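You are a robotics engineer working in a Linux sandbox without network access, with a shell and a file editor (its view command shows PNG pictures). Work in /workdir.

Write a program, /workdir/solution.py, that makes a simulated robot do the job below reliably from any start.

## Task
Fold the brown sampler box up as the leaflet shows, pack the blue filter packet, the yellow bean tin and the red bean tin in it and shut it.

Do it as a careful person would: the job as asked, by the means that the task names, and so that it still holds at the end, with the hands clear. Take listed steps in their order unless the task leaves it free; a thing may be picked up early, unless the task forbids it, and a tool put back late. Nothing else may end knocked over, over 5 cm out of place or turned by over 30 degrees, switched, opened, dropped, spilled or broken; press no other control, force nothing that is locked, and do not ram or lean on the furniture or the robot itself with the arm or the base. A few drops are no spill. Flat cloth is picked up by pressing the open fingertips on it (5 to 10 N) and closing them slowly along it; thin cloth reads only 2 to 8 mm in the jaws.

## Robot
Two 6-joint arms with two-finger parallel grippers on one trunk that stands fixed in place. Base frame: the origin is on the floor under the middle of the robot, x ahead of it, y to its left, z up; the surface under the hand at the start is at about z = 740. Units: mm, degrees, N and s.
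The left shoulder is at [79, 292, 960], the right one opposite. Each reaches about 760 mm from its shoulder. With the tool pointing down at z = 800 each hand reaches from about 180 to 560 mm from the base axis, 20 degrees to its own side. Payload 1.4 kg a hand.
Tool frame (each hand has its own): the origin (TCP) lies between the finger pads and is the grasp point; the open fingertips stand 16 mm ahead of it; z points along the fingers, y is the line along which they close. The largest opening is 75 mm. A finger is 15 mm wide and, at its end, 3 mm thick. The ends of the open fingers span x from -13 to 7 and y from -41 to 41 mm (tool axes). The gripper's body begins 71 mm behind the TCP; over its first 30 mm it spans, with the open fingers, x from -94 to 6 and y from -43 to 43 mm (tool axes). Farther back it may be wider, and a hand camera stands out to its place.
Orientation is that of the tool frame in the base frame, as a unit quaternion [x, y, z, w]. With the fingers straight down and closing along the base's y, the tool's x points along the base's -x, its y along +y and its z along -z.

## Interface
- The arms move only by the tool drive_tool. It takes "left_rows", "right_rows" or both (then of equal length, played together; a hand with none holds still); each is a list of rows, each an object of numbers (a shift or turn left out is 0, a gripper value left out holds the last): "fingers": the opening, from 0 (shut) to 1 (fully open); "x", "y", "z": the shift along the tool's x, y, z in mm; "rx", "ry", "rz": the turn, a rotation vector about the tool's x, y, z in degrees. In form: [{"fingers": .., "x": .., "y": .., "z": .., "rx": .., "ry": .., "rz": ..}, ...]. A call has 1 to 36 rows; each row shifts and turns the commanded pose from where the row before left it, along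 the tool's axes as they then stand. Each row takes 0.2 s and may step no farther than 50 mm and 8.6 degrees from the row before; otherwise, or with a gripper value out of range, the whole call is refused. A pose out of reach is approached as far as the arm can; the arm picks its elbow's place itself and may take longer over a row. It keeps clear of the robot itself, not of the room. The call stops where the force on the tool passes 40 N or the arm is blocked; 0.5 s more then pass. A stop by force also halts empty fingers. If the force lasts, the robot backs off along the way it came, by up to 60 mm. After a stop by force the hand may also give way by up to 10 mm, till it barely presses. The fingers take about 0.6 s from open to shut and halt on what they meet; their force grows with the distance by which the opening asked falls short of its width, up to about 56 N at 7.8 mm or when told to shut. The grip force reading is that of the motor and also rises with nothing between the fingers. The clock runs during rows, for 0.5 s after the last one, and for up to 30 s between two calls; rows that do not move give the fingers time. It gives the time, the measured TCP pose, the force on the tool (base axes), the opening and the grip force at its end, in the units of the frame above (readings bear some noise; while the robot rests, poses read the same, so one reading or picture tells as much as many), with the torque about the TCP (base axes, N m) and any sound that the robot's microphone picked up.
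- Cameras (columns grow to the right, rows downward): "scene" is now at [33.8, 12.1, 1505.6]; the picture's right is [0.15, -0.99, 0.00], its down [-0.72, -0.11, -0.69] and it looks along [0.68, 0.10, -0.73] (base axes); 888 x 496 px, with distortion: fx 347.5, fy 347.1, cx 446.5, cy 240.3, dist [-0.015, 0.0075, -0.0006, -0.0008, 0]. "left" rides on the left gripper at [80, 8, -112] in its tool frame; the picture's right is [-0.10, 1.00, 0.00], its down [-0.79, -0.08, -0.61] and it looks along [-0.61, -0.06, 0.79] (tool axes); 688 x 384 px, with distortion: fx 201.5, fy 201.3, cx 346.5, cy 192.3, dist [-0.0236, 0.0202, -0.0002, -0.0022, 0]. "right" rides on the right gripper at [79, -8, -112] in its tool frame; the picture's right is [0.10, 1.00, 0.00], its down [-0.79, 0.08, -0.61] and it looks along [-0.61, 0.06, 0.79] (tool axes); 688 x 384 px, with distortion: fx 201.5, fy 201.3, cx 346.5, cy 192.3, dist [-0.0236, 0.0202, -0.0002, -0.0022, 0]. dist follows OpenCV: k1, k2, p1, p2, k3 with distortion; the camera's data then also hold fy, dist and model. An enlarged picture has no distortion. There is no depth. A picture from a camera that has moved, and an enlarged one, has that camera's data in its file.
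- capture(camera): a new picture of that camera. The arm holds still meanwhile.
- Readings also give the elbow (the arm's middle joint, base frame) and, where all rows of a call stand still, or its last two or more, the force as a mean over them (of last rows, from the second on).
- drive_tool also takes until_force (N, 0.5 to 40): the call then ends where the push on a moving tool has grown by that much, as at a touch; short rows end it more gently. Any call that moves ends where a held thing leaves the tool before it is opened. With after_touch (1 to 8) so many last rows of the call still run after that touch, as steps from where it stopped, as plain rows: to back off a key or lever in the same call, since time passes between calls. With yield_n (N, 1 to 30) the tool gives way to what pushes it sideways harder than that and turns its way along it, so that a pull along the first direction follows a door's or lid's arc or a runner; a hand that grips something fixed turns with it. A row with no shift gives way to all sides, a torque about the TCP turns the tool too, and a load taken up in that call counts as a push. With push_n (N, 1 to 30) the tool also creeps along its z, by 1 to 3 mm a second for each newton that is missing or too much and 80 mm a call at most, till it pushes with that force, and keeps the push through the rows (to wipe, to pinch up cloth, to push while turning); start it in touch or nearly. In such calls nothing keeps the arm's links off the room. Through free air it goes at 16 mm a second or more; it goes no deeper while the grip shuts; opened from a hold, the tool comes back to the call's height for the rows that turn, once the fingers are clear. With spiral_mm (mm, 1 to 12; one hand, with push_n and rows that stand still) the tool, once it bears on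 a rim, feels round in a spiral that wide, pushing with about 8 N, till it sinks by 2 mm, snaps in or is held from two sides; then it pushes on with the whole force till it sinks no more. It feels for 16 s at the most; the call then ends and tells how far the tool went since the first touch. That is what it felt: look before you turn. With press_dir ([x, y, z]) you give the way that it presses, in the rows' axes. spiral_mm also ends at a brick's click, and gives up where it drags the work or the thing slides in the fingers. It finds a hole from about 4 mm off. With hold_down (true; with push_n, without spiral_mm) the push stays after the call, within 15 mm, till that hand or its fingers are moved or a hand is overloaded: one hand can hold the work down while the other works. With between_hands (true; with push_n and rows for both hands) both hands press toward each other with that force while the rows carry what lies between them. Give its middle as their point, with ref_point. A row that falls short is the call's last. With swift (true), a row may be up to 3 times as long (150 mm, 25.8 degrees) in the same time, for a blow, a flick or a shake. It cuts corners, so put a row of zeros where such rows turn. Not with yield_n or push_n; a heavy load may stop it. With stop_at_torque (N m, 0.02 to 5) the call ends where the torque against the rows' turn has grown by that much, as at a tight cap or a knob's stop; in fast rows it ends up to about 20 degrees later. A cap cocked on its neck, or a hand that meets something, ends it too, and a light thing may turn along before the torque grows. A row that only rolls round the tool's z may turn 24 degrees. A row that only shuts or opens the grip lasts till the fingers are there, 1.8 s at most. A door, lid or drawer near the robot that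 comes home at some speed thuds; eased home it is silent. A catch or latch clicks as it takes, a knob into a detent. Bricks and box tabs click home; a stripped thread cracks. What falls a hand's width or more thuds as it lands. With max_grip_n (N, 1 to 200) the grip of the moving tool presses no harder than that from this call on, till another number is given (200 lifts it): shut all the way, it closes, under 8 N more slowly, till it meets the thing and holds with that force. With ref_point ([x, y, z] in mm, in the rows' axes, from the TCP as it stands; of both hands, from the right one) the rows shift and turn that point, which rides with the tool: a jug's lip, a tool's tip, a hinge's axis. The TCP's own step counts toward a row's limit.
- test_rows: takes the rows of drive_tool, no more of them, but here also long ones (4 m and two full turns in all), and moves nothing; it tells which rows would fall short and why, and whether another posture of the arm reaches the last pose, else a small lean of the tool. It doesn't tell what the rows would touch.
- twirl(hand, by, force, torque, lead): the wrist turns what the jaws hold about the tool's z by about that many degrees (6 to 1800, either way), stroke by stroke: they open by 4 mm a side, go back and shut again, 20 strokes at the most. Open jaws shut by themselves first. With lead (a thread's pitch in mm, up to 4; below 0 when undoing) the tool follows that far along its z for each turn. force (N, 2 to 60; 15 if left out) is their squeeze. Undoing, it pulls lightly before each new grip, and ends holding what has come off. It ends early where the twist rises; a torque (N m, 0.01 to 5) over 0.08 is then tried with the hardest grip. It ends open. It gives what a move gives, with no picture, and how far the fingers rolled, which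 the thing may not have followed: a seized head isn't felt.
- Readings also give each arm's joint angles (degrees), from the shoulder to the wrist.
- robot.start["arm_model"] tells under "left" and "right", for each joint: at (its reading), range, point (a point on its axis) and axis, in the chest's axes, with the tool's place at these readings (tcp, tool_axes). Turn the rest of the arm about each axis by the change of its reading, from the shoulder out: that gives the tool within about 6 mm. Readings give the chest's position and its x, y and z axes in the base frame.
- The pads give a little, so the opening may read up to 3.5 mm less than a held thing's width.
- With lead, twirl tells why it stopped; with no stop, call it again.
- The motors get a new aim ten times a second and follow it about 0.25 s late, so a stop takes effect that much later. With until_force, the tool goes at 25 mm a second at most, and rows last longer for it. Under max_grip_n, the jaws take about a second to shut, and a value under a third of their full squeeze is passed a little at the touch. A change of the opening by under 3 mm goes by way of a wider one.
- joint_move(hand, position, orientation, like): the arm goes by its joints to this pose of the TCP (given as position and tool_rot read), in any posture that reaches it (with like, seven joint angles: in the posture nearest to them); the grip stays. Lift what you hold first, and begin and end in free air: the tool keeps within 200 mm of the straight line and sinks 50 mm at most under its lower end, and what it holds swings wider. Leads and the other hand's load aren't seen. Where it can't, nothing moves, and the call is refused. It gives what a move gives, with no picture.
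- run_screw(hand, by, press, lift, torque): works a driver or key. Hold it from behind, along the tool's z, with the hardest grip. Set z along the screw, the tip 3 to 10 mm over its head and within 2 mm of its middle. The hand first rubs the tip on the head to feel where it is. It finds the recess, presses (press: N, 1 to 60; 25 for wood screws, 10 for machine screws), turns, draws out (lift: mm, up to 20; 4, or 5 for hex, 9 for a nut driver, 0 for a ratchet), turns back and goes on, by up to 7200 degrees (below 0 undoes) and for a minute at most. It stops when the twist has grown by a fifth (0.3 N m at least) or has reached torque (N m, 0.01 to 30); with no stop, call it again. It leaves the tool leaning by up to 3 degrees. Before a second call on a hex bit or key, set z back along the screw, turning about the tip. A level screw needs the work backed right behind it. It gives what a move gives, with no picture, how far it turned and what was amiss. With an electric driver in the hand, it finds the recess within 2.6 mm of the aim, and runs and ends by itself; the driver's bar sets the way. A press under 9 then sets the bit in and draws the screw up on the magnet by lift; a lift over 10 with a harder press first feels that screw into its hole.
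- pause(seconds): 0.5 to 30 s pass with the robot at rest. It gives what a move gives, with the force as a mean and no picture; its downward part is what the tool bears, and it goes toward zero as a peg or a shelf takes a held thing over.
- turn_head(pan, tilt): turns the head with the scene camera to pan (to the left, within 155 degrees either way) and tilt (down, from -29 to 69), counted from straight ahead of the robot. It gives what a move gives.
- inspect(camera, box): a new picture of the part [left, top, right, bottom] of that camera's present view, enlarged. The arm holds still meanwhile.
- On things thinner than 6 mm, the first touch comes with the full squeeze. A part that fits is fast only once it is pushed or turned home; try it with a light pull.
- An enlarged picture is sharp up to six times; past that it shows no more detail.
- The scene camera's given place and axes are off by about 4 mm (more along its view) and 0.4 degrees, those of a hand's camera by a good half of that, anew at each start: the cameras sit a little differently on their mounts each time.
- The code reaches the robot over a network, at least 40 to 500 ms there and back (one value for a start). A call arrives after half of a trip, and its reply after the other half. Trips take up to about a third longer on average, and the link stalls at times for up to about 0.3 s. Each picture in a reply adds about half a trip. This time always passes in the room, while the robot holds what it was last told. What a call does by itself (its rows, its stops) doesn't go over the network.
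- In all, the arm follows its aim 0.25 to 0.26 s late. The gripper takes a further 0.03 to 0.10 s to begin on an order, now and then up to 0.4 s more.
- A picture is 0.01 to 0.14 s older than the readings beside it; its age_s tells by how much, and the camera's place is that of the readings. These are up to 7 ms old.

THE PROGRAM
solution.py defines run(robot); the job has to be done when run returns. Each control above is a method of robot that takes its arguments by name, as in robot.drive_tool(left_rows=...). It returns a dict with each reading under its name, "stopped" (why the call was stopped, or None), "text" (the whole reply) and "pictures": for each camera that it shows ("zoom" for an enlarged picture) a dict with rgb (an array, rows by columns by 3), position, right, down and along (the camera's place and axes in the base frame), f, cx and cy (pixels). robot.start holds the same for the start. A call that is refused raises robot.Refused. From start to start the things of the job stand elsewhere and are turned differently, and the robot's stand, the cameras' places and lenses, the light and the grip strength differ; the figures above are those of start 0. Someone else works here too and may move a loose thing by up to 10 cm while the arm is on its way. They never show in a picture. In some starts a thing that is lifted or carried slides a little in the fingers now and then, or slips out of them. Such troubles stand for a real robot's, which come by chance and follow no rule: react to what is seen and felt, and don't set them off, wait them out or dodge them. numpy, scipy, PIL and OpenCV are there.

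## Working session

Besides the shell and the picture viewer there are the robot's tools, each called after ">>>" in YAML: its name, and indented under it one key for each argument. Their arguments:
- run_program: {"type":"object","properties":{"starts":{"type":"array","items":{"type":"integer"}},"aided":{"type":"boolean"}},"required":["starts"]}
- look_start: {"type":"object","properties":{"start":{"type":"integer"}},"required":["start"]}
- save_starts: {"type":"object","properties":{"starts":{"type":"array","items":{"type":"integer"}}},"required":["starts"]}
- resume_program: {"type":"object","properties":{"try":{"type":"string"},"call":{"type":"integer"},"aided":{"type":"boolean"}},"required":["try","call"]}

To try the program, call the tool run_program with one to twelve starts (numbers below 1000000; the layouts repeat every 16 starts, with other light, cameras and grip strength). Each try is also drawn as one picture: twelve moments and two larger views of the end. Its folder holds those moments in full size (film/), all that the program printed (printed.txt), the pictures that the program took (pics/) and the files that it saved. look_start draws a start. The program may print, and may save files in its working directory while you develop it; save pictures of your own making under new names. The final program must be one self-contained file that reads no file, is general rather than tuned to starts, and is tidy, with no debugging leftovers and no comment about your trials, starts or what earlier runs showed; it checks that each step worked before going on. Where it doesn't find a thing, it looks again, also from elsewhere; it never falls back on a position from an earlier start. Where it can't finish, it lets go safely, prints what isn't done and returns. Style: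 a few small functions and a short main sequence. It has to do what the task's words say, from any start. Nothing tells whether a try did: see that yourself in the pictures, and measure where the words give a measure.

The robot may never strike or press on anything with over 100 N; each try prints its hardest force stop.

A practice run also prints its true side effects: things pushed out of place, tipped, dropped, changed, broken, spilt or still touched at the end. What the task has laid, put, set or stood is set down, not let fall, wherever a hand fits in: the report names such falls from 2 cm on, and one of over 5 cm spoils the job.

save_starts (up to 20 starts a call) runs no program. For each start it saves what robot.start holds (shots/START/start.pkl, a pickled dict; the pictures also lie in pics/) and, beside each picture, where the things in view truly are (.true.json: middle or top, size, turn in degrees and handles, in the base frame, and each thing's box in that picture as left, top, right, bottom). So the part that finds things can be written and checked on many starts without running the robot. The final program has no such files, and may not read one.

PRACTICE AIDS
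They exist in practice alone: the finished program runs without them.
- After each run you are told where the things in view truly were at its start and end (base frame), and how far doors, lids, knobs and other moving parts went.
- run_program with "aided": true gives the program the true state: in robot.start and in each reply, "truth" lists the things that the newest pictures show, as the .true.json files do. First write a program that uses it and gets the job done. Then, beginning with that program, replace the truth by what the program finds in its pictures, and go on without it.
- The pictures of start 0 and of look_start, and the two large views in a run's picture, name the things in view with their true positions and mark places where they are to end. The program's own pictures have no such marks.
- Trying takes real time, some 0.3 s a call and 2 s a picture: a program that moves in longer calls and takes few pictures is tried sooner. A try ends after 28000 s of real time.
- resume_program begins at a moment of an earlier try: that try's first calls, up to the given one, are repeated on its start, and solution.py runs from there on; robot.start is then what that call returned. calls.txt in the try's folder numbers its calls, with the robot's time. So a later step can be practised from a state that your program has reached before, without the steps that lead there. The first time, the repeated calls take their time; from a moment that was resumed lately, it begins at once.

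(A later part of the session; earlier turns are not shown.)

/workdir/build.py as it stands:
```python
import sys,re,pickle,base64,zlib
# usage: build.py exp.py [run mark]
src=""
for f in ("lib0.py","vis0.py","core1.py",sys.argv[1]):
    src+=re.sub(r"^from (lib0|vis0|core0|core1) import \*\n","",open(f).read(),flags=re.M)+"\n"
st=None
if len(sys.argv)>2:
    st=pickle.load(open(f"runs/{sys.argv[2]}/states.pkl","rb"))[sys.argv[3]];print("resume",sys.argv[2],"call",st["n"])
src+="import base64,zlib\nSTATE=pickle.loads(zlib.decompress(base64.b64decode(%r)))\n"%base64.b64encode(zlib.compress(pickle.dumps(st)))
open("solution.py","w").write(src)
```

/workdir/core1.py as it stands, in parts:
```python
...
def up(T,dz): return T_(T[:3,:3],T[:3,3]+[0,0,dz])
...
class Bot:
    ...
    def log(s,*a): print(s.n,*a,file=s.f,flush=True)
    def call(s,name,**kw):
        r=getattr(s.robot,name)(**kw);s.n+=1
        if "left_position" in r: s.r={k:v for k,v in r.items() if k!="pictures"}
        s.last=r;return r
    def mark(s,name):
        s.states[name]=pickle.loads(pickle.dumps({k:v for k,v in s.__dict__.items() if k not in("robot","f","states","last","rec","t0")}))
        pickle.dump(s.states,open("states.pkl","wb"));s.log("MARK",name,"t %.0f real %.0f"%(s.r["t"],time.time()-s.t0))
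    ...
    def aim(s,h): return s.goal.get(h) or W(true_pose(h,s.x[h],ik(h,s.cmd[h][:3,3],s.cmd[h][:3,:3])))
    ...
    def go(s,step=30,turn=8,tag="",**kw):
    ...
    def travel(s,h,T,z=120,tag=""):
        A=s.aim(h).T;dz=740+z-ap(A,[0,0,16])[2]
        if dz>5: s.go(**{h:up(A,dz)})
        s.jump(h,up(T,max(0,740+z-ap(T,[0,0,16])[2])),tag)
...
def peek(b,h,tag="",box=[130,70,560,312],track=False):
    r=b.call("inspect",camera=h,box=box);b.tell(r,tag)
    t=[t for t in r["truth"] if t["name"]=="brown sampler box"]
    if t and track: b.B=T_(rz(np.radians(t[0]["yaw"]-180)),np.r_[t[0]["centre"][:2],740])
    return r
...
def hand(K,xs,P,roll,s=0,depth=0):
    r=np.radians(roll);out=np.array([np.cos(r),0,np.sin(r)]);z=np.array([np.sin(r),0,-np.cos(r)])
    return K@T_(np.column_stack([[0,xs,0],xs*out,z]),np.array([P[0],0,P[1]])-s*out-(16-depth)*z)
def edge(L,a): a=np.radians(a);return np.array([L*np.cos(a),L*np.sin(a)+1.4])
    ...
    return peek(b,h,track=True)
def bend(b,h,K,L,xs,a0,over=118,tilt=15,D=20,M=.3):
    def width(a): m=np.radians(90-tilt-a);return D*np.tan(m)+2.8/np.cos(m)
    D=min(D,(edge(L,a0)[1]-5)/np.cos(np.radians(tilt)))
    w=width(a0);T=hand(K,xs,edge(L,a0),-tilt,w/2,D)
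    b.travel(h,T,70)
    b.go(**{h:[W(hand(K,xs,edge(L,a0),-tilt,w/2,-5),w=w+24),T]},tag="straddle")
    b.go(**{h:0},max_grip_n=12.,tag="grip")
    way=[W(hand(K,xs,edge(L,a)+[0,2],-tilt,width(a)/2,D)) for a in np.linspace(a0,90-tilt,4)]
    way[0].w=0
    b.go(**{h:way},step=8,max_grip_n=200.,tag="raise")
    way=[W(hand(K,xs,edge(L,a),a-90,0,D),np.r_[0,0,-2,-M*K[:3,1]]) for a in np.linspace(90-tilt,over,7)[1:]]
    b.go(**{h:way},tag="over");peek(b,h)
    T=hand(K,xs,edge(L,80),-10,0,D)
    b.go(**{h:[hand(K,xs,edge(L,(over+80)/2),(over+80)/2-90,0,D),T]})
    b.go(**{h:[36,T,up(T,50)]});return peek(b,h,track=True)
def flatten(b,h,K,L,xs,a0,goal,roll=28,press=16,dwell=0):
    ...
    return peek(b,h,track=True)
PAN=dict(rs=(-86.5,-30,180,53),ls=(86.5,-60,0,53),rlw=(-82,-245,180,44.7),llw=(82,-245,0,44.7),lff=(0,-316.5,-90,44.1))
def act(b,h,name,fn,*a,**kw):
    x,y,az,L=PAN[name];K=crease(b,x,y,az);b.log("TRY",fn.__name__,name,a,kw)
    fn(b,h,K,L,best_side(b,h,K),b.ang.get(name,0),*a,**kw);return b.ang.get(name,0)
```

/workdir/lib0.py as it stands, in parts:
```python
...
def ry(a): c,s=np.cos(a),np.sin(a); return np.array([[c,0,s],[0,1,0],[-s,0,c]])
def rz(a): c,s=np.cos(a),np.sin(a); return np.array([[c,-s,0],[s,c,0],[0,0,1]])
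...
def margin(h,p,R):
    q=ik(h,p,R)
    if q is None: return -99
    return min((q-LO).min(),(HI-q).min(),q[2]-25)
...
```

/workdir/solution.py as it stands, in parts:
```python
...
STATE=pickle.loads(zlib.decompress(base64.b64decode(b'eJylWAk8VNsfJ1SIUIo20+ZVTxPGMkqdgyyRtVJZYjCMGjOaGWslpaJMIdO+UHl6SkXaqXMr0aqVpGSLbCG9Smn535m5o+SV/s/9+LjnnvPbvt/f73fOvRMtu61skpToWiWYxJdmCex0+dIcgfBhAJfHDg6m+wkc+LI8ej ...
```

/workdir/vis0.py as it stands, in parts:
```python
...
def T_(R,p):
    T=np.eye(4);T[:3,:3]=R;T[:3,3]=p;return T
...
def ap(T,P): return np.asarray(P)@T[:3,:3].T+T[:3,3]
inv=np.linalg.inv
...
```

```bash
cd /workdir; cut -c1-170 $(ls -d runs/* | tail -1)/log.txt
```

```text
49 TRY pinch llw () {'swift': True, 'turn': 14, 'roll': 28}
56 press r tip [  97.9 -245.9   -1.1] e [ 1.7 -0.9  0.5] 0.4 F [ 1 -1 20] w 74.7 g 0.0 
57 squeeze r tip [  96.9 -245.6   -0.5] e [ 0.6 -0.6  1.1] 0.3 F [ 4 -2 20] w 65.6 g 11.1 
58 roll v 62.6 r tip [  85.2 -245.2   12. ] e [-5.4 -0.2 -3.8] 1.1 F [-1 -1 18] w 48.4 g 0.1 
61    SEE  llw=3.4 | [ 1.8 -0.5  2. ] 0 0
61 TRY pinch llw () {'split': 2, 'push': False}
68 press r tip [  98.1 -247.    -1. ] e [ 1.9 -2.   1. ] 0.4 F [ 2 -1 20] w 74.5 g 0.0 
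69 squeeze r tip [  97.1 -246.5   -0.5] e [ 0.9 -1.5  1.5] 0.4 F [ 3 -2 20] w 65.4 g 10.5 
70 roll v 58.6 r tip [  92.5 -247.1   12.6] e [-0.2 -2.1 -0.8] 0.5 F [ 1 -1 17] w 59.8 g 6.7 
71 roll v 58.6 r tip [  79.3 -246.3   11.2] e [-7.  -1.3 -8.1] 1.8 F [ 1 -1 11] w 35.7 g 0.1 
74    SEE  llw=18.9 | [1.  0.1 2. ] 0 0
74 TRY pinch lff () {'push': True, 'roll': 30, 'grip': 6}
80 press r tip [   1.2 -331.7   -0.3] e [ 1.2 -1.5  0.4] 1.0 F [-1  3 19] w 74.4 g 0.0 
81 squeeze r tip [   3.3 -333.7    0.5] e [ 3.3 -3.5  1.3] 1.2 F [ 3 -1 22] w 65.1 g 10.4 
82 roll v 61.4 r tip [   2.8 -321.2   12.7] e [ 2.8  5.4 -4.4] 1.4 F [ 2  5 22] w 41.8 g 0.0 
85    SEE  llw=18.9 | [-0.7 -5.   2. ] 0 0
85 TRY pinch lff () {'split': 2, 'push': True}
91 press r tip [   1.1 -333.2   -0. ] e [ 1.1 -3.   0.7] 1.1 F [-1  2 20] w 74.6 g 0.1 
92 squeeze r tip [   2.2 -334.     0.3] e [ 2.2 -3.8  1. ] 1.1 F [ 1  0 19] w 64.4 g 10.6 
93 roll v 58.2 r tip [   2.7 -325.5   10.9] e [ 2.7  4.2 -2.7] 1.2 F [ 2  4 23] w 46.8 g 0.0 
94 roll v 58.2 r tip [   2.7 -317.7   13.3] e [ 2.7  5.8 -6.3] 1.9 F [ 3  3 17] w 34.8 g 0.0 
97    SEE  lff=6.8 llw=18.9 | [ 0.3 -5.   2. ] 0 0
97 TRY pinch lff () {'split': 2, 'push': True}
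103 press r tip [   1.1 -332.9   -0.1] e [ 1.1 -3.  -0.1] 1.1 F [-2  3 19] w 74.3 g 0.0 
104 squeeze r tip [   1.8 -334.7   -0. ] e [ 1.8 -4.9 -0. ] 1.0 F [ 0 -2 18] w 63.4 g 12.1 
105 roll v 56.2 r tip [   2.2 -331.7   13.9] e [ 2.2 -1.5  0.9] 0.6 F [ 0  3 26] w 57.8 g 9.3 
106 roll v 56.2 r tip [   1.7 -324.7   16.4] e [ 1.7 -0.7 -2.2] 0.4 F [-2  0 14] w 45.1 g 1.5 
109    SEE  lff=25.4 llw=18.9 | [-0.6 12.   1. ] 0 0
109 TRY bend llw () {}
111    TEXT ['the right forearm leant on something, up to 12 N']
111 straddle r tip [ 112.3 -246.8   10.6] e [ 1.4 -1.8  2.7] 4.5 F [ 4 -2  1] w 45.9 g 0.0 
112    TEXT ['the right forearm leant on something, up to 4 N']
112 grip r tip [ 112.4 -246.3   10.8] e [ 1.6 -1.3  2.9] 4.5 F [ 5 -1  2] w 9.1 g 16.5 
113 raise r tip [  89.1 -243.4   34.9] e [-0.2  1.6 -1.2] 1.0 F [ 5 -1 -1] w 3.4 g 52.2 
114 over r tip [  76.5 -245.7   38. ] e [10.2 -0.7  7. ] 2.2 F [3 0 4] w 3.9 g 51.8 
115    SEE  lff=25.3 llw=69.9 rlw=1.1 | [-18.1   2.1   2. ] -1 0
118    SEE  lff=25.3 llw=34.0 rlw=1.1 rs=0.9 | [-22.   -1.2   2. ] 0 0
118 TRY flatten llw (150,) {'dwell': 0}
125 mid r tip [  75.9 -248.5   11. ] e [11.  -3.5  4.1] 2.7 F [5 1 9] w 32.7 g 10.0 
126    SEE  lff=25.2 llw=68.1 rlw=1.1 rs=0.8 | [-8.1  2.6  2. ] -3 0
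127 end 18.8 u -31.6 r tip [  68.9 -244.4   12.8] e [9.3 0.6 8.7] 2.7 F [-5 -1 26] w 20.7 g 15.7 
128    SEE  lff=25.2 llw=82.1 rlw=1.1 rs=0.8 | [-8.1  2.6  2. ] -3 0
130    SEE  lff=25.2 llw=40.4 rlw=1.0 rs=0.8 | [-10.2   4.5   2. ] -4 0
130 TRY flatten llw (150,) {'dwell': 25}
138 mid r tip [  72.9 -248.4    8.7] e [ 8.1 -3.4  1.4] 1.8 F [ 4  1 11] w 31.4 g 3.2 
139    SEE  lff=25.2 llw=74.6 rlw=1.0 rs=0.7 | [-6.4  3.2  2. ] -3 0
140 end 18.8 u -31.6! r tip [  65.9 -246.3    5.4] e [0. 0. 0.] 0.0 F [-1  1  1] w 18.2 g 2.4 stopped in row 4 (right hand): the held thing left the tool;
141    SEE  lff=25.2 llw=89.6 rlw=1.0 rs=0.7 | [-9.4  2.9  2. ] -3 0
143    SEE  lff=25.1 llw=93.1 rlw=1.0 | [-10.3   1.8   1. ] -2 0
145    SEE  lff=25.1 llw=53.0 rlw=1.0 | [-11.4   2.6   2. ] -3 0
145 TRY flatten llw (165,) {'dwell': 0}
152 mid r tip [  60.  -246.     9.7] e [ 1.3 -1.   0.4] 0.6 F [-1 -1 17] w 39.1 g 0.1 
153    SEE  lff=25.1 llw=114.7 rlw=1.0 | [1.  0.2 2. ] 1 0
154 end 15.9 u -41.8 r tip [  51.6 -247.4    3.8] e [ 3.5 -2.4  0. ] 1.2 F [3 1 9] w 16.8 g 3.8 
155    SEE  lff=25.1 llw=122.7 rlw=1.0 | [-1.7  3.8  2. ] -3 0
157    SEE  lff=25.1 llw=66.5 rlw=1.0 | [-1.7  3.8  2. ] -3 0
157 TRY flatten llw (175,) {'dwell': 0}
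164 mid r tip [  55.3 -244.    12. ] e [-0.1  1.   0.7] 0.5 F [ 0  0 19] w 44.0 g 0.0 
165    SEE  lff=25.1 llw=113.8 rlw=1.0 | [ 0.2 -1.   2. ] 0 0
166 end 7.6 u -47.2 r tip [  48.6 -242.7    7.7] e [9.7 2.3 5.1] 2.4 F [ 5 -2  8] w 8.1 g 5.2 
167    SEE  lff=25.1 llw=132.5 rlw=1.0 | [-2.6  2.5  2. ] -3 0
169    SEE  lff=25.1 llw=71.5 rlw=1.0 | [-3.6  2.2  2. ] -3 0
169 MARK end t 285 real 328
```

```bash
cd /workdir; python3 - <<'EOF'
s=open('core1.py').read()
s=s.replace("def bend(b,h,K,L,xs,a0,over=118,tilt=15,D=20,M=.3):","def bend(b,h,K,L,xs,a0,over=118,tilt=15,D=24,M=.3,dwell=0):")
s=s.replace("""    b.go(**{h:way},tag="over");peek(b,h)
""","""    b.go(**{h:way},tag="over");peek(b,h)
    for t in range(0,dwell,30): r=b.call("pause",seconds=min(30,dwell-t));b.log("dwell",r[h+"_torque"],r[h+"_grip_width"])
    if dwell: peek(b,h)
""")
s=s.replace("    def width(a): m=np.radians(90-tilt-a)","    tilt=min(tilt,85-a0)\n    def width(a): m=np.radians(90-tilt-a)")
open('core1.py','w').write(s)
EOF
cat > e9.py <<'EOF'
def run(robot):
    b=Bot(robot,STATE);h="right";b.go(right=75)
    name="rs"
    for i in range(4):
        if act(b,h,name,pinch,grip=12,press=22,roll=32 if i==0 else 38)>22: break
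    b.mark("lifted")
    for d in (0,0,30,60,120):
        act(b,h,name,bend,dwell=d);b.mark("d%d"%d)
    b.call("pause",seconds=30);peek(b,h);b.call("pause",seconds=30);peek(b,h)
    b.mark("end")
EOF
python3 build.py e9.py 006_start6 cal
```

```text
resume 006_start6 call 48
```

>>> resume_program:
  try: "006_start6"
  call: 48
  aided: true

```text
start 6: the program ran to its end; ended at 462 s after 80 calls; force stops 0; side effects: none; picture: runs/025_start6/film.png
truly, at the start (base frame, mm): brown sampler box middle [429.0, -128.0, 741.0], turned 177.0 degrees; blue filter packet middle [647.0, -15.0, 749.0], turned -3.0 degrees; brown sampler box inside top [429.0, -130.0, 743.0], turned 177.0 degrees; yellow bean tin middle [262.0, 92.0, 750.0], turned 103.0 degrees; red bean tin middle [657.0, 79.0, 750.0], turned -140.0 degrees; brown sampler box right side middle [316.0, -122.0, 741.0], turned to 0.0 degrees (shut 90.0, open 0.0); brown sampler box right back ear middle [310.0, -239.0, 741.0], turned to 0.0 degrees (shut 90.0, open 0.0); brown sampler box back wall middle [423.0, -246.0, 741.0], turned to -0.0 degrees (shut 90.0, open 0.0); brown sampler box right front ear middle [323.0, -5.0, 741.0], turned to -0.0 degrees (shut 90.0, open 0.0); brown sampler box front wall middle [436.0, -10.0, 741.0], turned to -0.0 degrees (shut 90.0, open 0.0); brown sampler box left side middle [542.0, -135.0, 741.0], turned to 0.0 degrees (shut 90.0, open 0.0); brown sampler box left back ear middle [535.0, -252.0, 741.0], turned to 0.0 degrees (shut 90.0, open 0.0); brown sampler box right lid wing middle [313.0, -357.0, 741.0], turned to 0.0 degrees (shut 90.0, open 0.0); brown sampler box inner wall middle [439.0, 49.0, 741.0], turned to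 -0.0 degrees (shut 90.0, open 0.0); brown sampler box wall top middle [438.0, 20.0, 741.0], turned to -0.0 degrees (shut 90.0, open 0.0); brown sampler box lid middle [416.0, -359.0, 741.0], turned to 0.0 degrees (shut 90.0, open 0.0)
truly, at the end (base frame, mm): brown sampler box middle [430.0, -131.0, 742.0], turned 176.0 degrees; blue filter packet middle [647.0, -15.0, 749.0], turned -3.0 degrees; brown sampler box inside top [430.0, -133.0, 743.0], turned 176.0 degrees; yellow bean tin middle [262.0, 92.0, 750.0], turned 103.0 degrees; red bean tin middle [657.0, 79.0, 750.0], turned -140.0 degrees; brown sampler box right side middle [334.0, -124.0, 766.0], turned to 68.9 degrees (shut 90.0, open 0.0); brown sampler box right back ear middle [325.0, -241.0, 766.0], turned to 0.2 degrees (shut 90.0, open 0.0); brown sampler box back wall middle [421.0, -249.0, 742.0], turned to -0.0 degrees (shut 90.0, open 0.0); brown sampler box right front ear middle [343.0, -6.0, 766.0], turned to 0.0 degrees (shut 90.0, open 0.0); brown sampler box front wall middle [439.0, -13.0, 742.0], turned to 0.0 degrees (shut 90.0, open 0.0); brown sampler box wall top middle [441.0, 17.0, 742.0], turned to -0.0 degrees (shut 90.0, open 0.0); brown sampler box right lid wing middle [310.0, -357.0, 742.0], turned to 0.0 degrees (shut 90.0, open 0.0); brown sampler box left side middle [543.0, -140.0, 742.0], turned to 0.8 degrees (shut 90.0, open 0.0); brown sampler box lid middle [412.0, -362.0, 741.0], turned to 0.0 degrees (shut 90.0, open 0.0); brown sampler box left back ear middle [534.0, -257.0, 742.0], turned to 0.5 degrees (shut 90.0, open 0.0); brown sampler box inner wall middle [444.0, 46.0, 742.0], turned to -0.0 degrees (shut 90.0, open 0.0)
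truly, parts that move: brown sampler box right side turns from 90 (shut) to 0 (open) degrees: 0 at the start, 0 to 116.9 on the way, 68.9 at the end; brown sampler box right back ear turns from 90 (shut) to 0 (open) degrees: 0 at the start, 0 to 0.2 on the way, 0.2 at the end; brown sampler box back wall turns from 90 (shut) to 0 (open) degrees: -0 at the start, -0.1 to 0.6 on the way, -0 at the end; brown sampler box right front ear turns from 90 (shut) to 0 (open) degrees: -0 at the start, -0 to -0 on the way, 0 at the end; brown sampler box front wall turns from 90 (shut) to 0 (open) degrees: -0 at the start, -0 to 0.3 on the way, 0 at the end; brown sampler box left side turns from 90 (shut) to 0 (open) degrees: 0 at the start, 0 to 1.6 on the way, 0.8 at the end; brown sampler box left back ear turns from 90 (shut) to 0 (open) degrees: 0 at the start, 0 to 0.7 on the way, 0.5 at the end; brown sampler box right lid wing turns from 90 (shut) to 0 (open) degrees: 0 at the start, 0 to 0 on the way, 0 at the end
```

```bash
cd /workdir; cut -c1-170 $(ls -d runs/* | tail -1)/log.txt
```

```text
49 TRY pinch rs () {'grip': 12, 'press': 22, 'roll': 32}
54 press r tip [-109.   -26.5    0.5] e [0.  3.5 0. ] 1.1 F [ 5  2 22] w 74.7 g 0.1 
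55 squeeze r tip [-108.2  -26.2    0.7] e [0.8 3.8 0.2] 0.9 F [-2  3 22] w 65.0 g 12.2 
56 roll v 63.4 r tip [-94.9 -26.1  14. ] e [ 6.6  3.9 -5.5] 1.9 F [ 3  2 20] w 45.5 g 0.0 
59    SEE  rs=8.6 | [-4.2  0.2  1. ] 0 0
59 TRY pinch rs () {'grip': 12, 'press': 22, 'roll': 38}
64 press r tip [-108.5  -26.1    0.6] e [-0.   3.9 -0.2] 0.7 F [ 1  1 22] w 74.8 g 0.0 
65 squeeze r tip [-107.9  -26.5    0.7] e [ 0.5  3.5 -0.2] 0.8 F [-2  3 22] w 65.7 g 10.2 
66 roll v 61.3 r tip [-98.9 -28.9  18.4] e [-0.9  1.1 -3.2] 0.9 F [-5 -3 17] w 52.4 g 3.5 
69    SEE  rs=25.9 | [ 8.  -0.6  1. ] -1 0
69 MARK lifted t 114 real 52
69 TRY bend rs () {'dwell': 0}
71 straddle r tip [-116.7  -31.2    9.5] e [-1.1 -1.2  0.9] 0.5 F [0 1 2] w 52.0 g 0.0 
72 grip r tip [-116.1  -31.3    8.9] e [-0.5 -1.3  0.4] 0.2 F [-1  0  2] w 22.2 g 10.9 
73 raise r tip [-91.1 -32.3  36.9] e [ 2.5 -2.3  1.4] 1.1 F [-1  0  1] w 3.8 g 12.5 
74 over r tip [-69.5 -31.3  31.9] e [ 1.6 -1.3  1.5] 1.2 F [-1  0  5] w 3.3 g 10.2 
75    SEE  ls=1.2 rs=113.4 | [ 5.1 -0.6  1. ] 0 0
78    SEE  ls=1.2 rs=58.2 | [3.  0.2 2. ] 0 0
78 MARK d0 t 129 real 74
78 TRY bend rs () {'dwell': 0}
80 straddle r tip [-104.7  -29.5   24.4] e [-1.4  0.5 -0.2] 0.3 F [0 0 0] w 33.7 g 0.0 
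81 grip r tip [-96.3 -27.5  28.3] e [7.  2.5 3.7] 2.3 F [0 2 6] w 2.6 g 12.7 
82 raise r tip [-92.1 -29.6  32.6] e [0.5 0.4 0.8] 0.8 F [-2 -1  0] w 2.2 g 51.9 
83 over r tip [-74.1 -30.5  26.8] e [-1.2 -0.5 -0.2] 0.2 F [-4 -1  2] w 2.2 g 52.2 
84    SEE  lbe=0.7 ls=1.1 rs=116.9 | [0. 0. 3.] -1 1
87    SEE  lbe=0.7 ls=1.1 rs=62.5 | [1.  0.1 2. ] 0 0
87 MARK d0 t 143 real 97
87 TRY bend rs () {'dwell': 30}
89 straddle r tip [-102.1  -30.    26.3] e [-1.3 -0.   0. ] 0.4 F [-1  0  2] w 32.3 g 0.1 
90 grip r tip [-96.5 -29.1  27.8] e [4.3 0.9 1.5] 1.3 F [0 1 2] w 2.4 g 20.7 
91 raise r tip [-92.4 -30.   31.7] e [ 0.3 -0.  -0. ] 0.6 F [-2 -2  1] w 2.4 g 20.2 
92 over r tip [-74.2 -29.8  26.8] e [-1.3  0.2 -0.2] 0.2 F [-4 -2  1] w 2.4 g 20.3 
93    SEE  lbe=0.7 ls=1.0 rs=116.6 | [-0.1  1.   2. ] -1 0
94 dwell [-0.03, -0.12, 0.0] 2.4
95    SEE  ls=1.0 rs=116.7 | [-0.1  1.   1. ] -1 0
98    SEE  ls=1.0 rs=68.7 | [-0.9 -1.1  1. ] 0 0
98 MARK d30 t 188 real 161
98 TRY bend rs () {'dwell': 60}
100 straddle r tip [-96.9 -30.6  29.5] e [-0.  -0.6  1.2] 0.4 F [0 1 2] w 29.6 g 0.0 
101 grip r tip [-94.8 -30.5  30.4] e [ 2.1 -0.5  2. ] 0.5 F [0 1 1] w 2.3 g 22.9 
102 raise r tip [-92.3 -30.7  32.9] e [ 0.3 -0.7  1.1] 0.5 F [-1 -2  0] w 2.3 g 23.1 
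103 over r tip [-73.5 -31.6  28.1] e [-0.6 -1.6  1.1] 0.6 F [-1 -2  4] w 2.7 g 23.3 
104    SEE  ls=1.0 rs=116.5 | [-1.1  0.9  1. ] 0 0
105 dwell [0.02, -0.17, 0.07] 2.7
106 dwell [0.02, -0.13, 0.05] 2.7
107    SEE  ls=0.9 rs=116.8 | [-1.  -0.1  1. ] 0 0
110    SEE  ls=0.9 rs=68.9 | [-3.9 -1.3  1. ] 0 0
110 MARK d60 t 263 real 289
110 TRY bend rs () {'dwell': 120}
112 straddle r tip [-96.6 -29.6  28.4] e [0.2 0.4 0.1] 0.4 F [0 0 1] w 29.4 g 0.0 
113 grip r tip [-94.7 -29.8  28.5] e [2.1 0.2 0.1] 0.4 F [-1 -1  1] w 2.9 g 17.1 
114 raise r tip [-92.  -30.   32.1] e [ 0.7 -0.   0.3] 0.4 F [-2 -1 -1] w 2.9 g 17.1 
115 over r tip [-74.7 -29.7  26.8] e [-1.8  0.3 -0.2] 0.4 F [-3 -2  2] w 2.9 g 17.7 
116    SEE  ls=0.9 rs=116.8 | [-1.1  0.9  1. ] -1 0
117 dwell [0.04, -0.2, 0.02] 2.9
118 dwell [0.02, -0.1, -0.01] 2.9
119 dwell [-0.03, -0.12, 0.01] 2.9
120 dwell [0.01, -0.12, -0.01] 2.9
121    SEE  ls=0.8 rs=116.9 | [-1.1  0.9  1. ] -1 0
124    SEE  ls=0.8 rs=68.9 | [-2.  -0.1  2. ] 0 0
124 MARK d120 t 400 real 473
126    SEE  ls=0.8 rs=68.9 | [0. 0. 2.] 0 0
128    SEE  ls=0.8 rs=68.9 | [0. 0. 2.] 0 0
128 MARK end t 462 real 521
```

```bash
cd /workdir; ls runs/025_start6/film runs/024_start6/film | head -40
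```

```text
runs/024_start6/film:
00_73s.png
01_85s.png
02_99s.png
03_112s.png
04_125s.png
05_141s.png
06_151s.png
07_172s.png
08_192s.png
09_214s.png
10_264s.png
11_285s.png

runs/025_start6/film:
00_73s.png
01_85s.png
02_96s.png
03_116s.png
04_129s.png
05_145s.png
06_183s.png
07_228s.png
08_273s.png
09_365s.png
10_431s.png
11_462s.png
```

View /workdir/runs/025_start6/film.png

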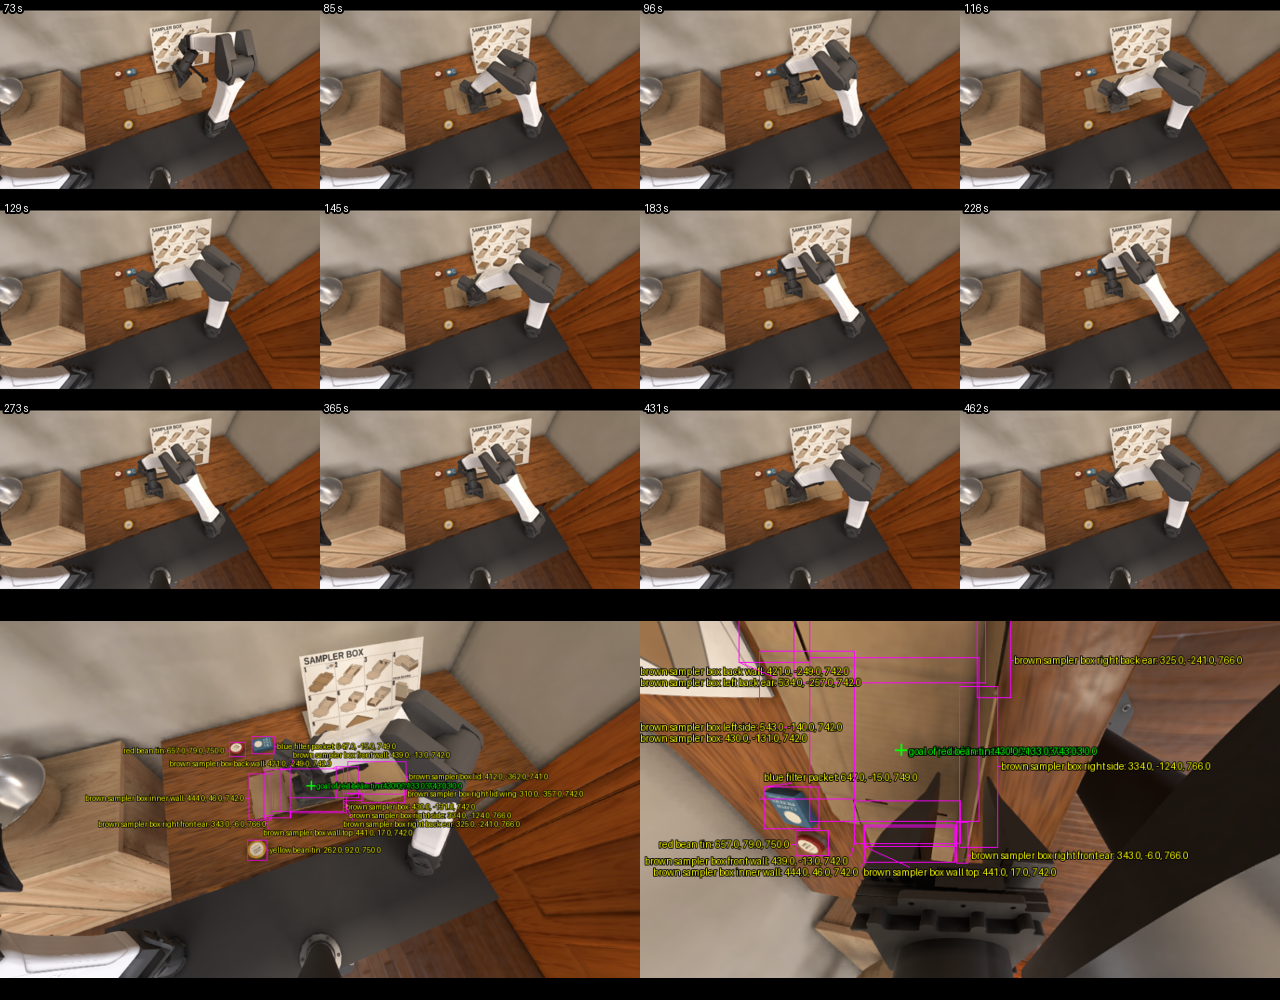

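```bash
cd /workdir; python3 -c "
from PIL import Image
import glob
fs=['runs/025_start6/film/00_73s.png','runs/025_start6/film/02_96s.png','runs/025_start6/film/07_228s.png']
print(Image.open(fs[0]).size)
ims=[Image.open(f) for f in fs]
W,H=ims[0].size
o=Image.new('RGB',(1500,500))
for i,im in enumerate(ims): o.paste(im.crop((int(W*.42),int(H*.12),int(W*.42)+int(H*.55),int(H*.67))).resize((500,500),Image.LANCZOS),(500*i,0))
o.save('tmp/a.png')"; cat tmp/geo.py | head -40
```

```text
(640, 400)
import json, numpy as np, cv2, collections
acc=collections.defaultdict(list)
for s in [0,1,2,3,4,5,6,8,9,10,11,12,13,14,15]:
    T={}
    for c in ['scene','left','right']:
        for t in json.load(open(f'shots/{s}/pics/000_{c}.true.json'))['things']: T[t['name']]=t
    b=T['brown sampler box']; c=np.array(b['centre']); 
    piv=[t for t in T.values() if 'pivot' in t]
    psi=np.radians(b['yaw']-180)
    R=np.array([[np.cos(psi),-np.sin(psi),0],[np.sin(psi),np.cos(psi),0],[0,0,1]])
    for n,t in T.items():
        if 'pivot' in t:
            acc[n].append(np.r_[R.T@(np.array(t['pivot'])-c), R.T@(np.array(t['centre'])-c), R.T@np.array(t['axis']), R.T@(np.array(t.get('handles',[c])[0])-c)])
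        if n.endswith('inside'): acc[n].append(R.T@(np.array(t['top'])-c))
np.set_printoptions(precision=1,suppress=True,linewidth=200)
for n,v in sorted(acc.items()): print(n[18:].ljust(18),len(v),np.mean(v,0))
# mosaic
c=np.array([498,-94,743.]);psi=np.radians(-20)
R=np.array([[np.cos(psi),-np.sin(psi),0],[np.sin(psi),np.cos(psi),0],[0,0,1]])
S=3
Y,X=np.meshgrid(np.arange(230,-390,-1/S),np.arange(170,-170,-1/S))
P=np.stack([X,Y,0*X],-1)@R.T+c
out=np.zeros(X.shape+(3,),np.uint8)
for i in (9,10,11,12):
    im=cv2.imread(f'runs/003_start0/pics/{i:03d}_zoom.png');j=json.load(open(f'runs/003_start0/pics/{i:03d}_zoom.json'))
    d=P-j['position'];z=d@j['along']
    u=(d@j['right'])/z*j['f']+j['cx'];v=(d@j['down'])/z*j['f']+j['cy']
    w=cv2.remap(im,u.astype('f4'),v.astype('f4'),cv2.INTER_LINEAR)
    m=(u>2)&(v>2)&(u<im.shape[1]-2)&(v<im.shape[0]-2)
    out[m]=w[m]
out=cv2.convertScaleAbs(out,alpha=1.5)
cv2.imwrite('tmp/mosaic_raw.png',out)
for y in range(200,-390,-50):
    cv2.line(out,((230-y)*S,0),((230-y)*S,15),(0,255,0));cv2.putText(out,str(y),((230-y)*S,30),0,.5,(0,255,0))
for x in range(150,-170,-50):
    cv2.line(out,(0,(170-x)*S),(15,(170-x)*S),(0,255,0));cv2.putText(out,str(x),(18,(170-x)*S),0,.5,(0,255,0))
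cv2.imwrite('tmp/a.png',out)
```

View /workdir/tmp/a.png

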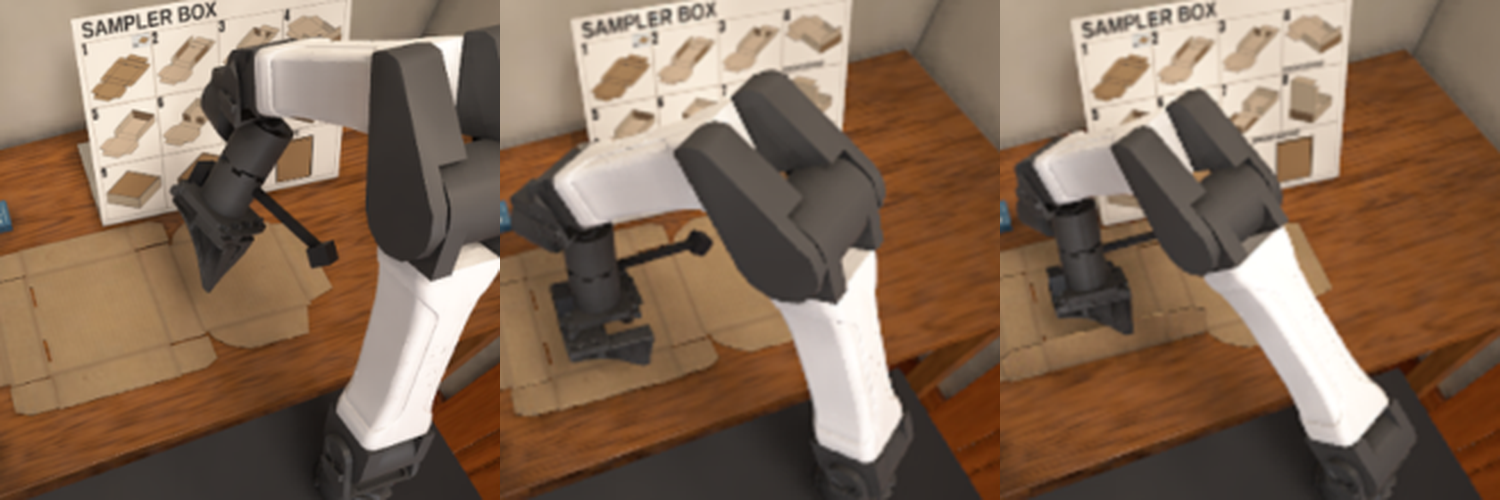

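```bash
cd /workdir; cat > tmp/reach2.py <<'EOF'
import sys;sys.path.insert(0,'.')
from core1 import *
def amax(h,K,L,xs,lean):
    best=0
    for a in range(75,170,3):
        T=hand(K,xs,edge(L,a),a-90,0,22);p=ap(T,[0,0,16]);R=T[:3,:3]@ry(np.radians(lean))
        if margin(h,p-R@[0,0,16],R)<4: break
        best=a
    return best
for name,az in (("near",180),("far",0),("flap",-90)):
  for h in ("right","left"):
    for psi in (0,):
        print(name,h,"psi",psi,"rows x, cols y",list(range(-450,151,75)))
        for x in ((240,280,320,360) if name=="near" else (400,440,480,520) if name=="far" else (320,360,400,440)):
            print(x,[max(amax(h,T_(rz(np.radians(az+psi)),[x,y,740]),50,xs,l) for xs in (1,-1) for l in (-10,0,10)) for y in range(-450,151,75)])
EOF
python3 tmp/reach2.py
```

```text
near right psi 0 rows x, cols y [-450, -375, -300, -225, -150, -75, 0, 75, 150]
240 [144, 144, 144, 144, 144, 141, 135, 129, 108]
280 [141, 141, 138, 141, 141, 132, 129, 120, 99]
320 [135, 132, 132, 132, 135, 126, 123, 111, 93]
360 [126, 126, 126, 126, 126, 120, 114, 102, 84]
near left psi 0 rows x, cols y [-450, -375, -300, -225, -150, -75, 0, 75, 150]
240 [0, 0, 0, 0, 108, 129, 135, 141, 144]
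280 [0, 0, 0, 0, 99, 120, 129, 132, 141]
320 [0, 0, 0, 0, 93, 111, 123, 126, 135]
360 [0, 0, 0, 0, 84, 102, 114, 120, 126]
far right psi 0 rows x, cols y [-450, -375, -300, -225, -150, -75, 0, 75, 150]
400 [165, 153, 144, 153, 165, 168, 168, 0, 0]
440 [165, 156, 147, 156, 165, 159, 0, 0, 0]
480 [153, 156, 150, 156, 153, 153, 0, 0, 0]
520 [0, 0, 0, 0, 0, 0, 0, 0, 0]
far left psi 0 rows x, cols y [-450, -375, -300, -225, -150, -75, 0, 75, 150]
400 [0, 0, 0, 0, 0, 0, 168, 168, 165]
440 [0, 0, 0, 0, 0, 0, 0, 159, 165]
480 [0, 0, 0, 0, 0, 0, 0, 153, 153]
520 [0, 0, 0, 0, 0, 0, 0, 0, 0]
flap right psi 0 rows x, cols y [-450, -375, -300, -225, -150, -75, 0, 75, 150]
320 [168, 168, 165, 156, 144, 132, 117, 105, 90]
360 [168, 168, 165, 153, 141, 129, 114, 99, 84]
400 [168, 168, 162, 150, 138, 123, 111, 93, 78]
440 [168, 168, 159, 147, 132, 117, 102, 87, 0]
flap left psi 0 rows x, cols y [-450, -375, -300, -225, -150, -75, 0, 75, 150]
320 [0, 0, 0, 0, 0, 165, 168, 168, 168]
360 [0, 0, 0, 0, 0, 0, 168, 168, 168]
400 [0, 0, 0, 0, 0, 0, 168, 168, 168]
440 [0, 0, 0, 0, 0, 0, 0, 168, 168]
```

```bash
cd /workdir; python3 - <<'EOF'
s=open('core1.py').read()
i=s.index("def bend(");j=s.index("PAN=dict")
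s=s[:i]+'''def clamp(b,h,K,L,xs,a0,D=22):
    tilt=float(np.clip(60-a0,0,15))
    def width(a): m=np.radians(90-tilt-a);return D1*np.tan(m)+2.8/np.cos(m)
    D1=min(D,(edge(L,a0)[1]-5)/np.cos(np.radians(tilt)))
    w=width(a0);T=hand(K,xs,edge(L,a0),-tilt,w/2,D1)
    b.travel(h,T,80)
    b.go(**{h:[W(hand(K,xs,edge(L,a0),-tilt,w/2,-5),w=abs(w)+24),T]})
    if a0<70:
        b.go(**{h:0},max_grip_n=12.)
        way=[W(hand(K,xs,edge(L,a)+[0,2],-tilt,width(a)/2,D1)) for a in np.linspace(a0,90-tilt,4)]
        b.go(**{h:way+[hand(K,xs,edge(L,90),0,0,D1)]},step=8,tag="raise")
        b.go(**{h:[7,hand(K,xs,edge(L,90),0,0,D)]},max_grip_n=200.)
    b.go(**{h:W(hand(K,xs,edge(L,90),0,0,D),w=0)},max_grip_n=200.)
    b.go(**{h:[0,0]},tag="clamp")
def bend(b,h,K,L,xs,a0,goal=146,D=22,M=.17,dwell=15,a1=126):
    clamp(b,h,K,L,xs,a0,D)
    way=[W(hand(K,xs,edge(L,a),a-90,0,D),np.r_[0,0,-2,-M*K[:3,1]]) for a in np.linspace(90,a1,6)[1:]]
    b.go(**{h:way},tag="over");peek(b,h)
    def tipon(a,r,w,F=6.,cmd=True):
        t=np.radians(a);P=edge(L-D,a)+1.4*np.array([np.sin(t),-np.cos(t)])
        return W(hand(K,xs,P,r,w/2),F*(np.array([0,0,-.94])-.34*K[:3,0]),(0,xs*w/2,16),w=w if cmd else None)
    n=8
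    b.go(**{h:[tipon(a,r,w) for a,r,w in zip(np.linspace(a1,goal,n+1)[1:],np.linspace(a1-90,10,n+1)[1:],3+3.2*np.arange(1,n+1))]},tag="down");peek(b,h)
    w=3+3.2*n
    b.call("pause",seconds=dwell)
    b.go(**{h:[tipon(a,10*(a>100),w,F,False) for a,F in ((130,4),(110,2),(75,0))]})
    b.go(**{h:up(b.aim(h).T,60)});return peek(b,h,track=True)
def carry(b,h,K,L,xs,a0,goal):
    clamp(b,h,K,L,xs,a0)
    T=goal@inv(b.B)@b.aim(h).T
    b.go(**{h:[up(b.aim(h).T,1),up(T,1),T]},step=15,turn=4,tag="carry");b.B=goal
    b.go(**{h:[20,20,up(T,50)]});return peek(b,h,track=True)
def fold(b,h,name,goal=146):
    for i in range(5):
        if b.ang.get(name,0)>21: break
        act(b,h,name,pinch,grip=12,press=22,roll=30 if b.ang.get(name,0)<3 else 38)
    act(b,h,name,bend,goal);b.mark(name)
'''+s[j:]
s=s.replace('b.log("TRY",fn.__name__,name,a,kw)','b.log("TRY",fn.__name__,name)')
open('core1.py','w').write(s)
EOF
cat > e10.py <<'EOF'
def run(robot):
    b=Bot(robot,STATE);h="right";b.go(right=75)
    fold(b,h,"rs")
    act(b,h,"rs",carry,T_(rz(0),[385,-110,740]))
    fold(b,h,"ls")
EOF
python3 build.py e10.py 006_start6 cal
```

```text
resume 006_start6 call 48
```

>>> resume_program:
  try: "006_start6"
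  call: 48
  aided: true

```text
start 6: the program ran to its end; ended at 249 s after 85 calls; force stops 0; side effects: none; picture: runs/026_start6/film.png
truly, at the start (base frame, mm): brown sampler box middle [429.0, -128.0, 741.0], turned 177.0 degrees; blue filter packet middle [647.0, -15.0, 749.0], turned -3.0 degrees; brown sampler box inside top [429.0, -130.0, 743.0], turned 177.0 degrees; yellow bean tin middle [262.0, 92.0, 750.0], turned 103.0 degrees; red bean tin middle [657.0, 79.0, 750.0], turned -140.0 degrees; brown sampler box right side middle [316.0, -122.0, 741.0], turned to 0.0 degrees (shut 90.0, open 0.0); brown sampler box right back ear middle [310.0, -239.0, 741.0], turned to 0.0 degrees (shut 90.0, open 0.0); brown sampler box back wall middle [423.0, -246.0, 741.0], turned to -0.0 degrees (shut 90.0, open 0.0); brown sampler box right front ear middle [323.0, -5.0, 741.0], turned to -0.0 degrees (shut 90.0, open 0.0); brown sampler box front wall middle [436.0, -10.0, 741.0], turned to -0.0 degrees (shut 90.0, open 0.0); brown sampler box left side middle [542.0, -135.0, 741.0], turned to 0.0 degrees (shut 90.0, open 0.0); brown sampler box left back ear middle [535.0, -252.0, 741.0], turned to 0.0 degrees (shut 90.0, open 0.0); brown sampler box right lid wing middle [313.0, -357.0, 741.0], turned to 0.0 degrees (shut 90.0, open 0.0); brown sampler box inner wall middle [439.0, 49.0, 741.0], turned to -0.0 degrees (shut 90.0, open 0.0); brown sampler box wall top middle [438.0, 20.0, 741.0], turned to -0.0 degrees (shut 90.0, open 0.0); brown sampler box lid middle [416.0, -359.0, 741.0], turned to 0.0 degrees (shut 90.0, open 0.0)
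truly, at the end (base frame, mm): brown sampler box middle [354.0, -102.0, 742.0], turned 175.0 degrees; blue filter packet middle [647.0, -15.0, 749.0], turned -3.0 degrees; brown sampler box inside top [354.0, -104.0, 743.0], turned 175.0 degrees; yellow bean tin middle [243.0, 96.0, 750.0], turned 114.0 degrees; red bean tin middle [657.0, 79.0, 750.0], turned -140.0 degrees; brown sampler box left side middle [454.0, -110.0, 764.0], turned to 58.8 degrees (shut 90.0, open 0.0); brown sampler box left back ear middle [444.0, -227.0, 764.0], turned to 0.2 degrees (shut 90.0, open 0.0); brown sampler box back wall middle [345.0, -220.0, 741.0], turned to -0.0 degrees (shut 90.0, open 0.0); brown sampler box left front ear middle [463.0, 7.0, 764.0], turned to 0.4 degrees (shut 90.0, open 0.0); brown sampler box left lid wing middle [438.0, -344.0, 742.0], turned to 0.7 degrees (shut 90.0, open 0.0); brown sampler box lid middle [335.0, -333.0, 741.0], turned to 0.0 degrees (shut 90.0, open 0.0); brown sampler box front wall middle [363.0, 16.0, 742.0], turned to -0.0 degrees (shut 90.0, open 0.0); brown sampler box right side middle [257.0, -94.0, 766.0], turned to 65.9 degrees (shut 90.0, open 0.0); brown sampler box right back ear middle [248.0, -212.0, 766.0], turned to 0.2 degrees (shut 90.0, open 0.0); brown sampler box wall top middle [366.0, 45.0, 741.0], turned to 0.0 degrees (shut 90.0, open 0.0); brown sampler box inner wall middle [368.0, 75.0, 742.0], turned to 0.0 degrees (shut 90.0, open 0.0)
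truly, parts that move: brown sampler box right side turns from 90 (shut) to 0 (open) degrees: 0 at the start, 0 to 124.6 on the way, 65.9 at the end; brown sampler box right back ear turns from 90 (shut) to 0 (open) degrees: 0 at the start, 0 to 0.2 on the way, 0.2 at the end; brown sampler box back wall turns from 90 (shut) to 0 (open) degrees: -0 at the start, -0 to 0.3 on the way, -0 at the end; brown sampler box right front ear turns from 90 (shut) to 0 (open) degrees: -0 at the start, -0 to -0 on the way, -0 at the end; brown sampler box front wall turns from 90 (shut) to 0 (open) degrees: -0 at the start, -0 to 0.4 on the way, -0 at the end; brown sampler box left side turns from 90 (shut) to 0 (open) degrees: 0 at the start, 0 to 125.1 on the way, 58.8 at the end; brown sampler box left back ear turns from 90 (shut) to 0 (open) degrees: 0 at the start, 0 to 0.2 on the way, 0.2 at the end; brown sampler box right lid wing turns from 90 (shut) to 0 (open) degrees: 0 at the start, 0 to 0.1 on the way, 0.1 at the end
```

```bash
cd /workdir; cut -c1-170 $(ls -d runs/* | tail -1)/log.txt | grep -v -e press -e squeeze
```

```text
49 TRY pinch rs
56 roll v 64.0 r tip [-95.1 -26.3  13.1] e [ 7.3  3.7 -5.4] 2.2 F [ 4  3 20] w 44.6 g 0.1 
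59    SEE  rs=9.3 | [-5.2  0.1  1. ] 0 0
59 TRY pinch rs
65 roll v 61.2 r tip [-97.3 -28.3  19.3] e [ 0.2  1.7 -2.1] 0.7 F [-1  1 18] w 54.2 g 2.9 
68    SEE  rs=26.0 | [6.  0.3 1. ] -1 0
68 TRY bend rs
72 raise r tip [-83.1 -29.5  35.5] e [3.4 0.5 1.5] 1.1 F [-4 -1  3] w 6.4 g 12.0 
75 clamp r tip [-84.3 -29.5  33.9] e [2.2 0.5 1.5] 0.7 F [0 1 1] w 8.5 g 9.3 
76 over r tip [-68.8 -31.   30.4] e [-0.5 -1.   3.9] 0.5 F [-1 -1  7] w 2.4 g 22.0 
77    SEE  ls=1.2 rs=124.6 | [-1.8 -3.1  1. ] -1 0
78 down r tip [-41.1 -25.9  12.6] e [ 6.4  4.1 -4.8] 1.4 F [1 1 0] w 28.9 g 0.4 
79    SEE  ls=0.8 rs=95.5 | [32.1 -0.8  2. ] -2 0
83    SEE  ls=0.7 rs=65.3 | [32.2 -1.8  2. ] -2 0
83 MARK rs t 154 real 114
83 TRY carry rs
87 raise r tip [-85.2 -30.1  33.8] e [ 1.3 -0.1  1.4] 0.3 F [ 0 -1  0] w 2.9 g 12.7 
90 clamp r tip [-86.2 -30.8  33.3] e [ 0.3 -0.8  0.9] 0.4 F [1 2 3] w 2.0 g 51.7 
91 carry r tip [-156.1  -21.4   34.7] e [5.6 3.7 2.3] 1.3 F [2 3 4] w 2.0 g 52.2 
93    SEE  rs=67.2 | [11.  2.  2.] -1 0
93 TRY pinch ls
102 roll v 66.5 r tip [100.4 -59.2  17.6] e [-3.1  0.8 -1.5] 0.9 F [-3  1 26] w 64.1 g 6.7 
105    SEE  llw=0.7 ls=16.7 rs=67.0 | [ 1. -1.  1.] 0 0
105 TRY pinch ls
114 roll v 60.3 r tip [ 93.  -59.1  19. ] e [-1.9  0.9 -1. ] 0.7 F [-7  2 30] w 55.6 g 4.3 
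117    SEE  llw=0.7 ls=32.6 rs=66.6 | [-9.   0.8  1. ] 0 0
117 TRY bend ls
122 raise r tip [ 85.8 -58.8  32.3] e [-0.7  1.2 -0.1] 0.7 F [5 3 1] w 4.1 g 9.8 
125 clamp r tip [ 82.5 -60.6  31.5] e [-4.  -0.6 -0.9] 1.3 F [1 0 1] w 2.4 g 42.2 
126 over r tip [ 67.7 -59.8  26.9] e [-0.6  0.2  0.5] 0.4 F [1 1 2] w 2.4 g 42.1 
127    SEE  llw=0.7 ls=125.1 rs=66.2 | [-1. -0.  2.] 1 0
128 down r tip [ 32.3 -61.9  11.5] e [-15.2  -1.9  -5.9] 3.2 F [-3 -2  1] w 28.6 g 0.1 
129    SEE  llw=0.7 ls=72.2 rs=65.9 | [-58.1   7.    2. ] -5 0
133    SEE  llw=0.7 ls=58.8 rs=65.9 | [-34.1   5.4   2. ] -4 0
133 MARK ls t 249 real 260
```

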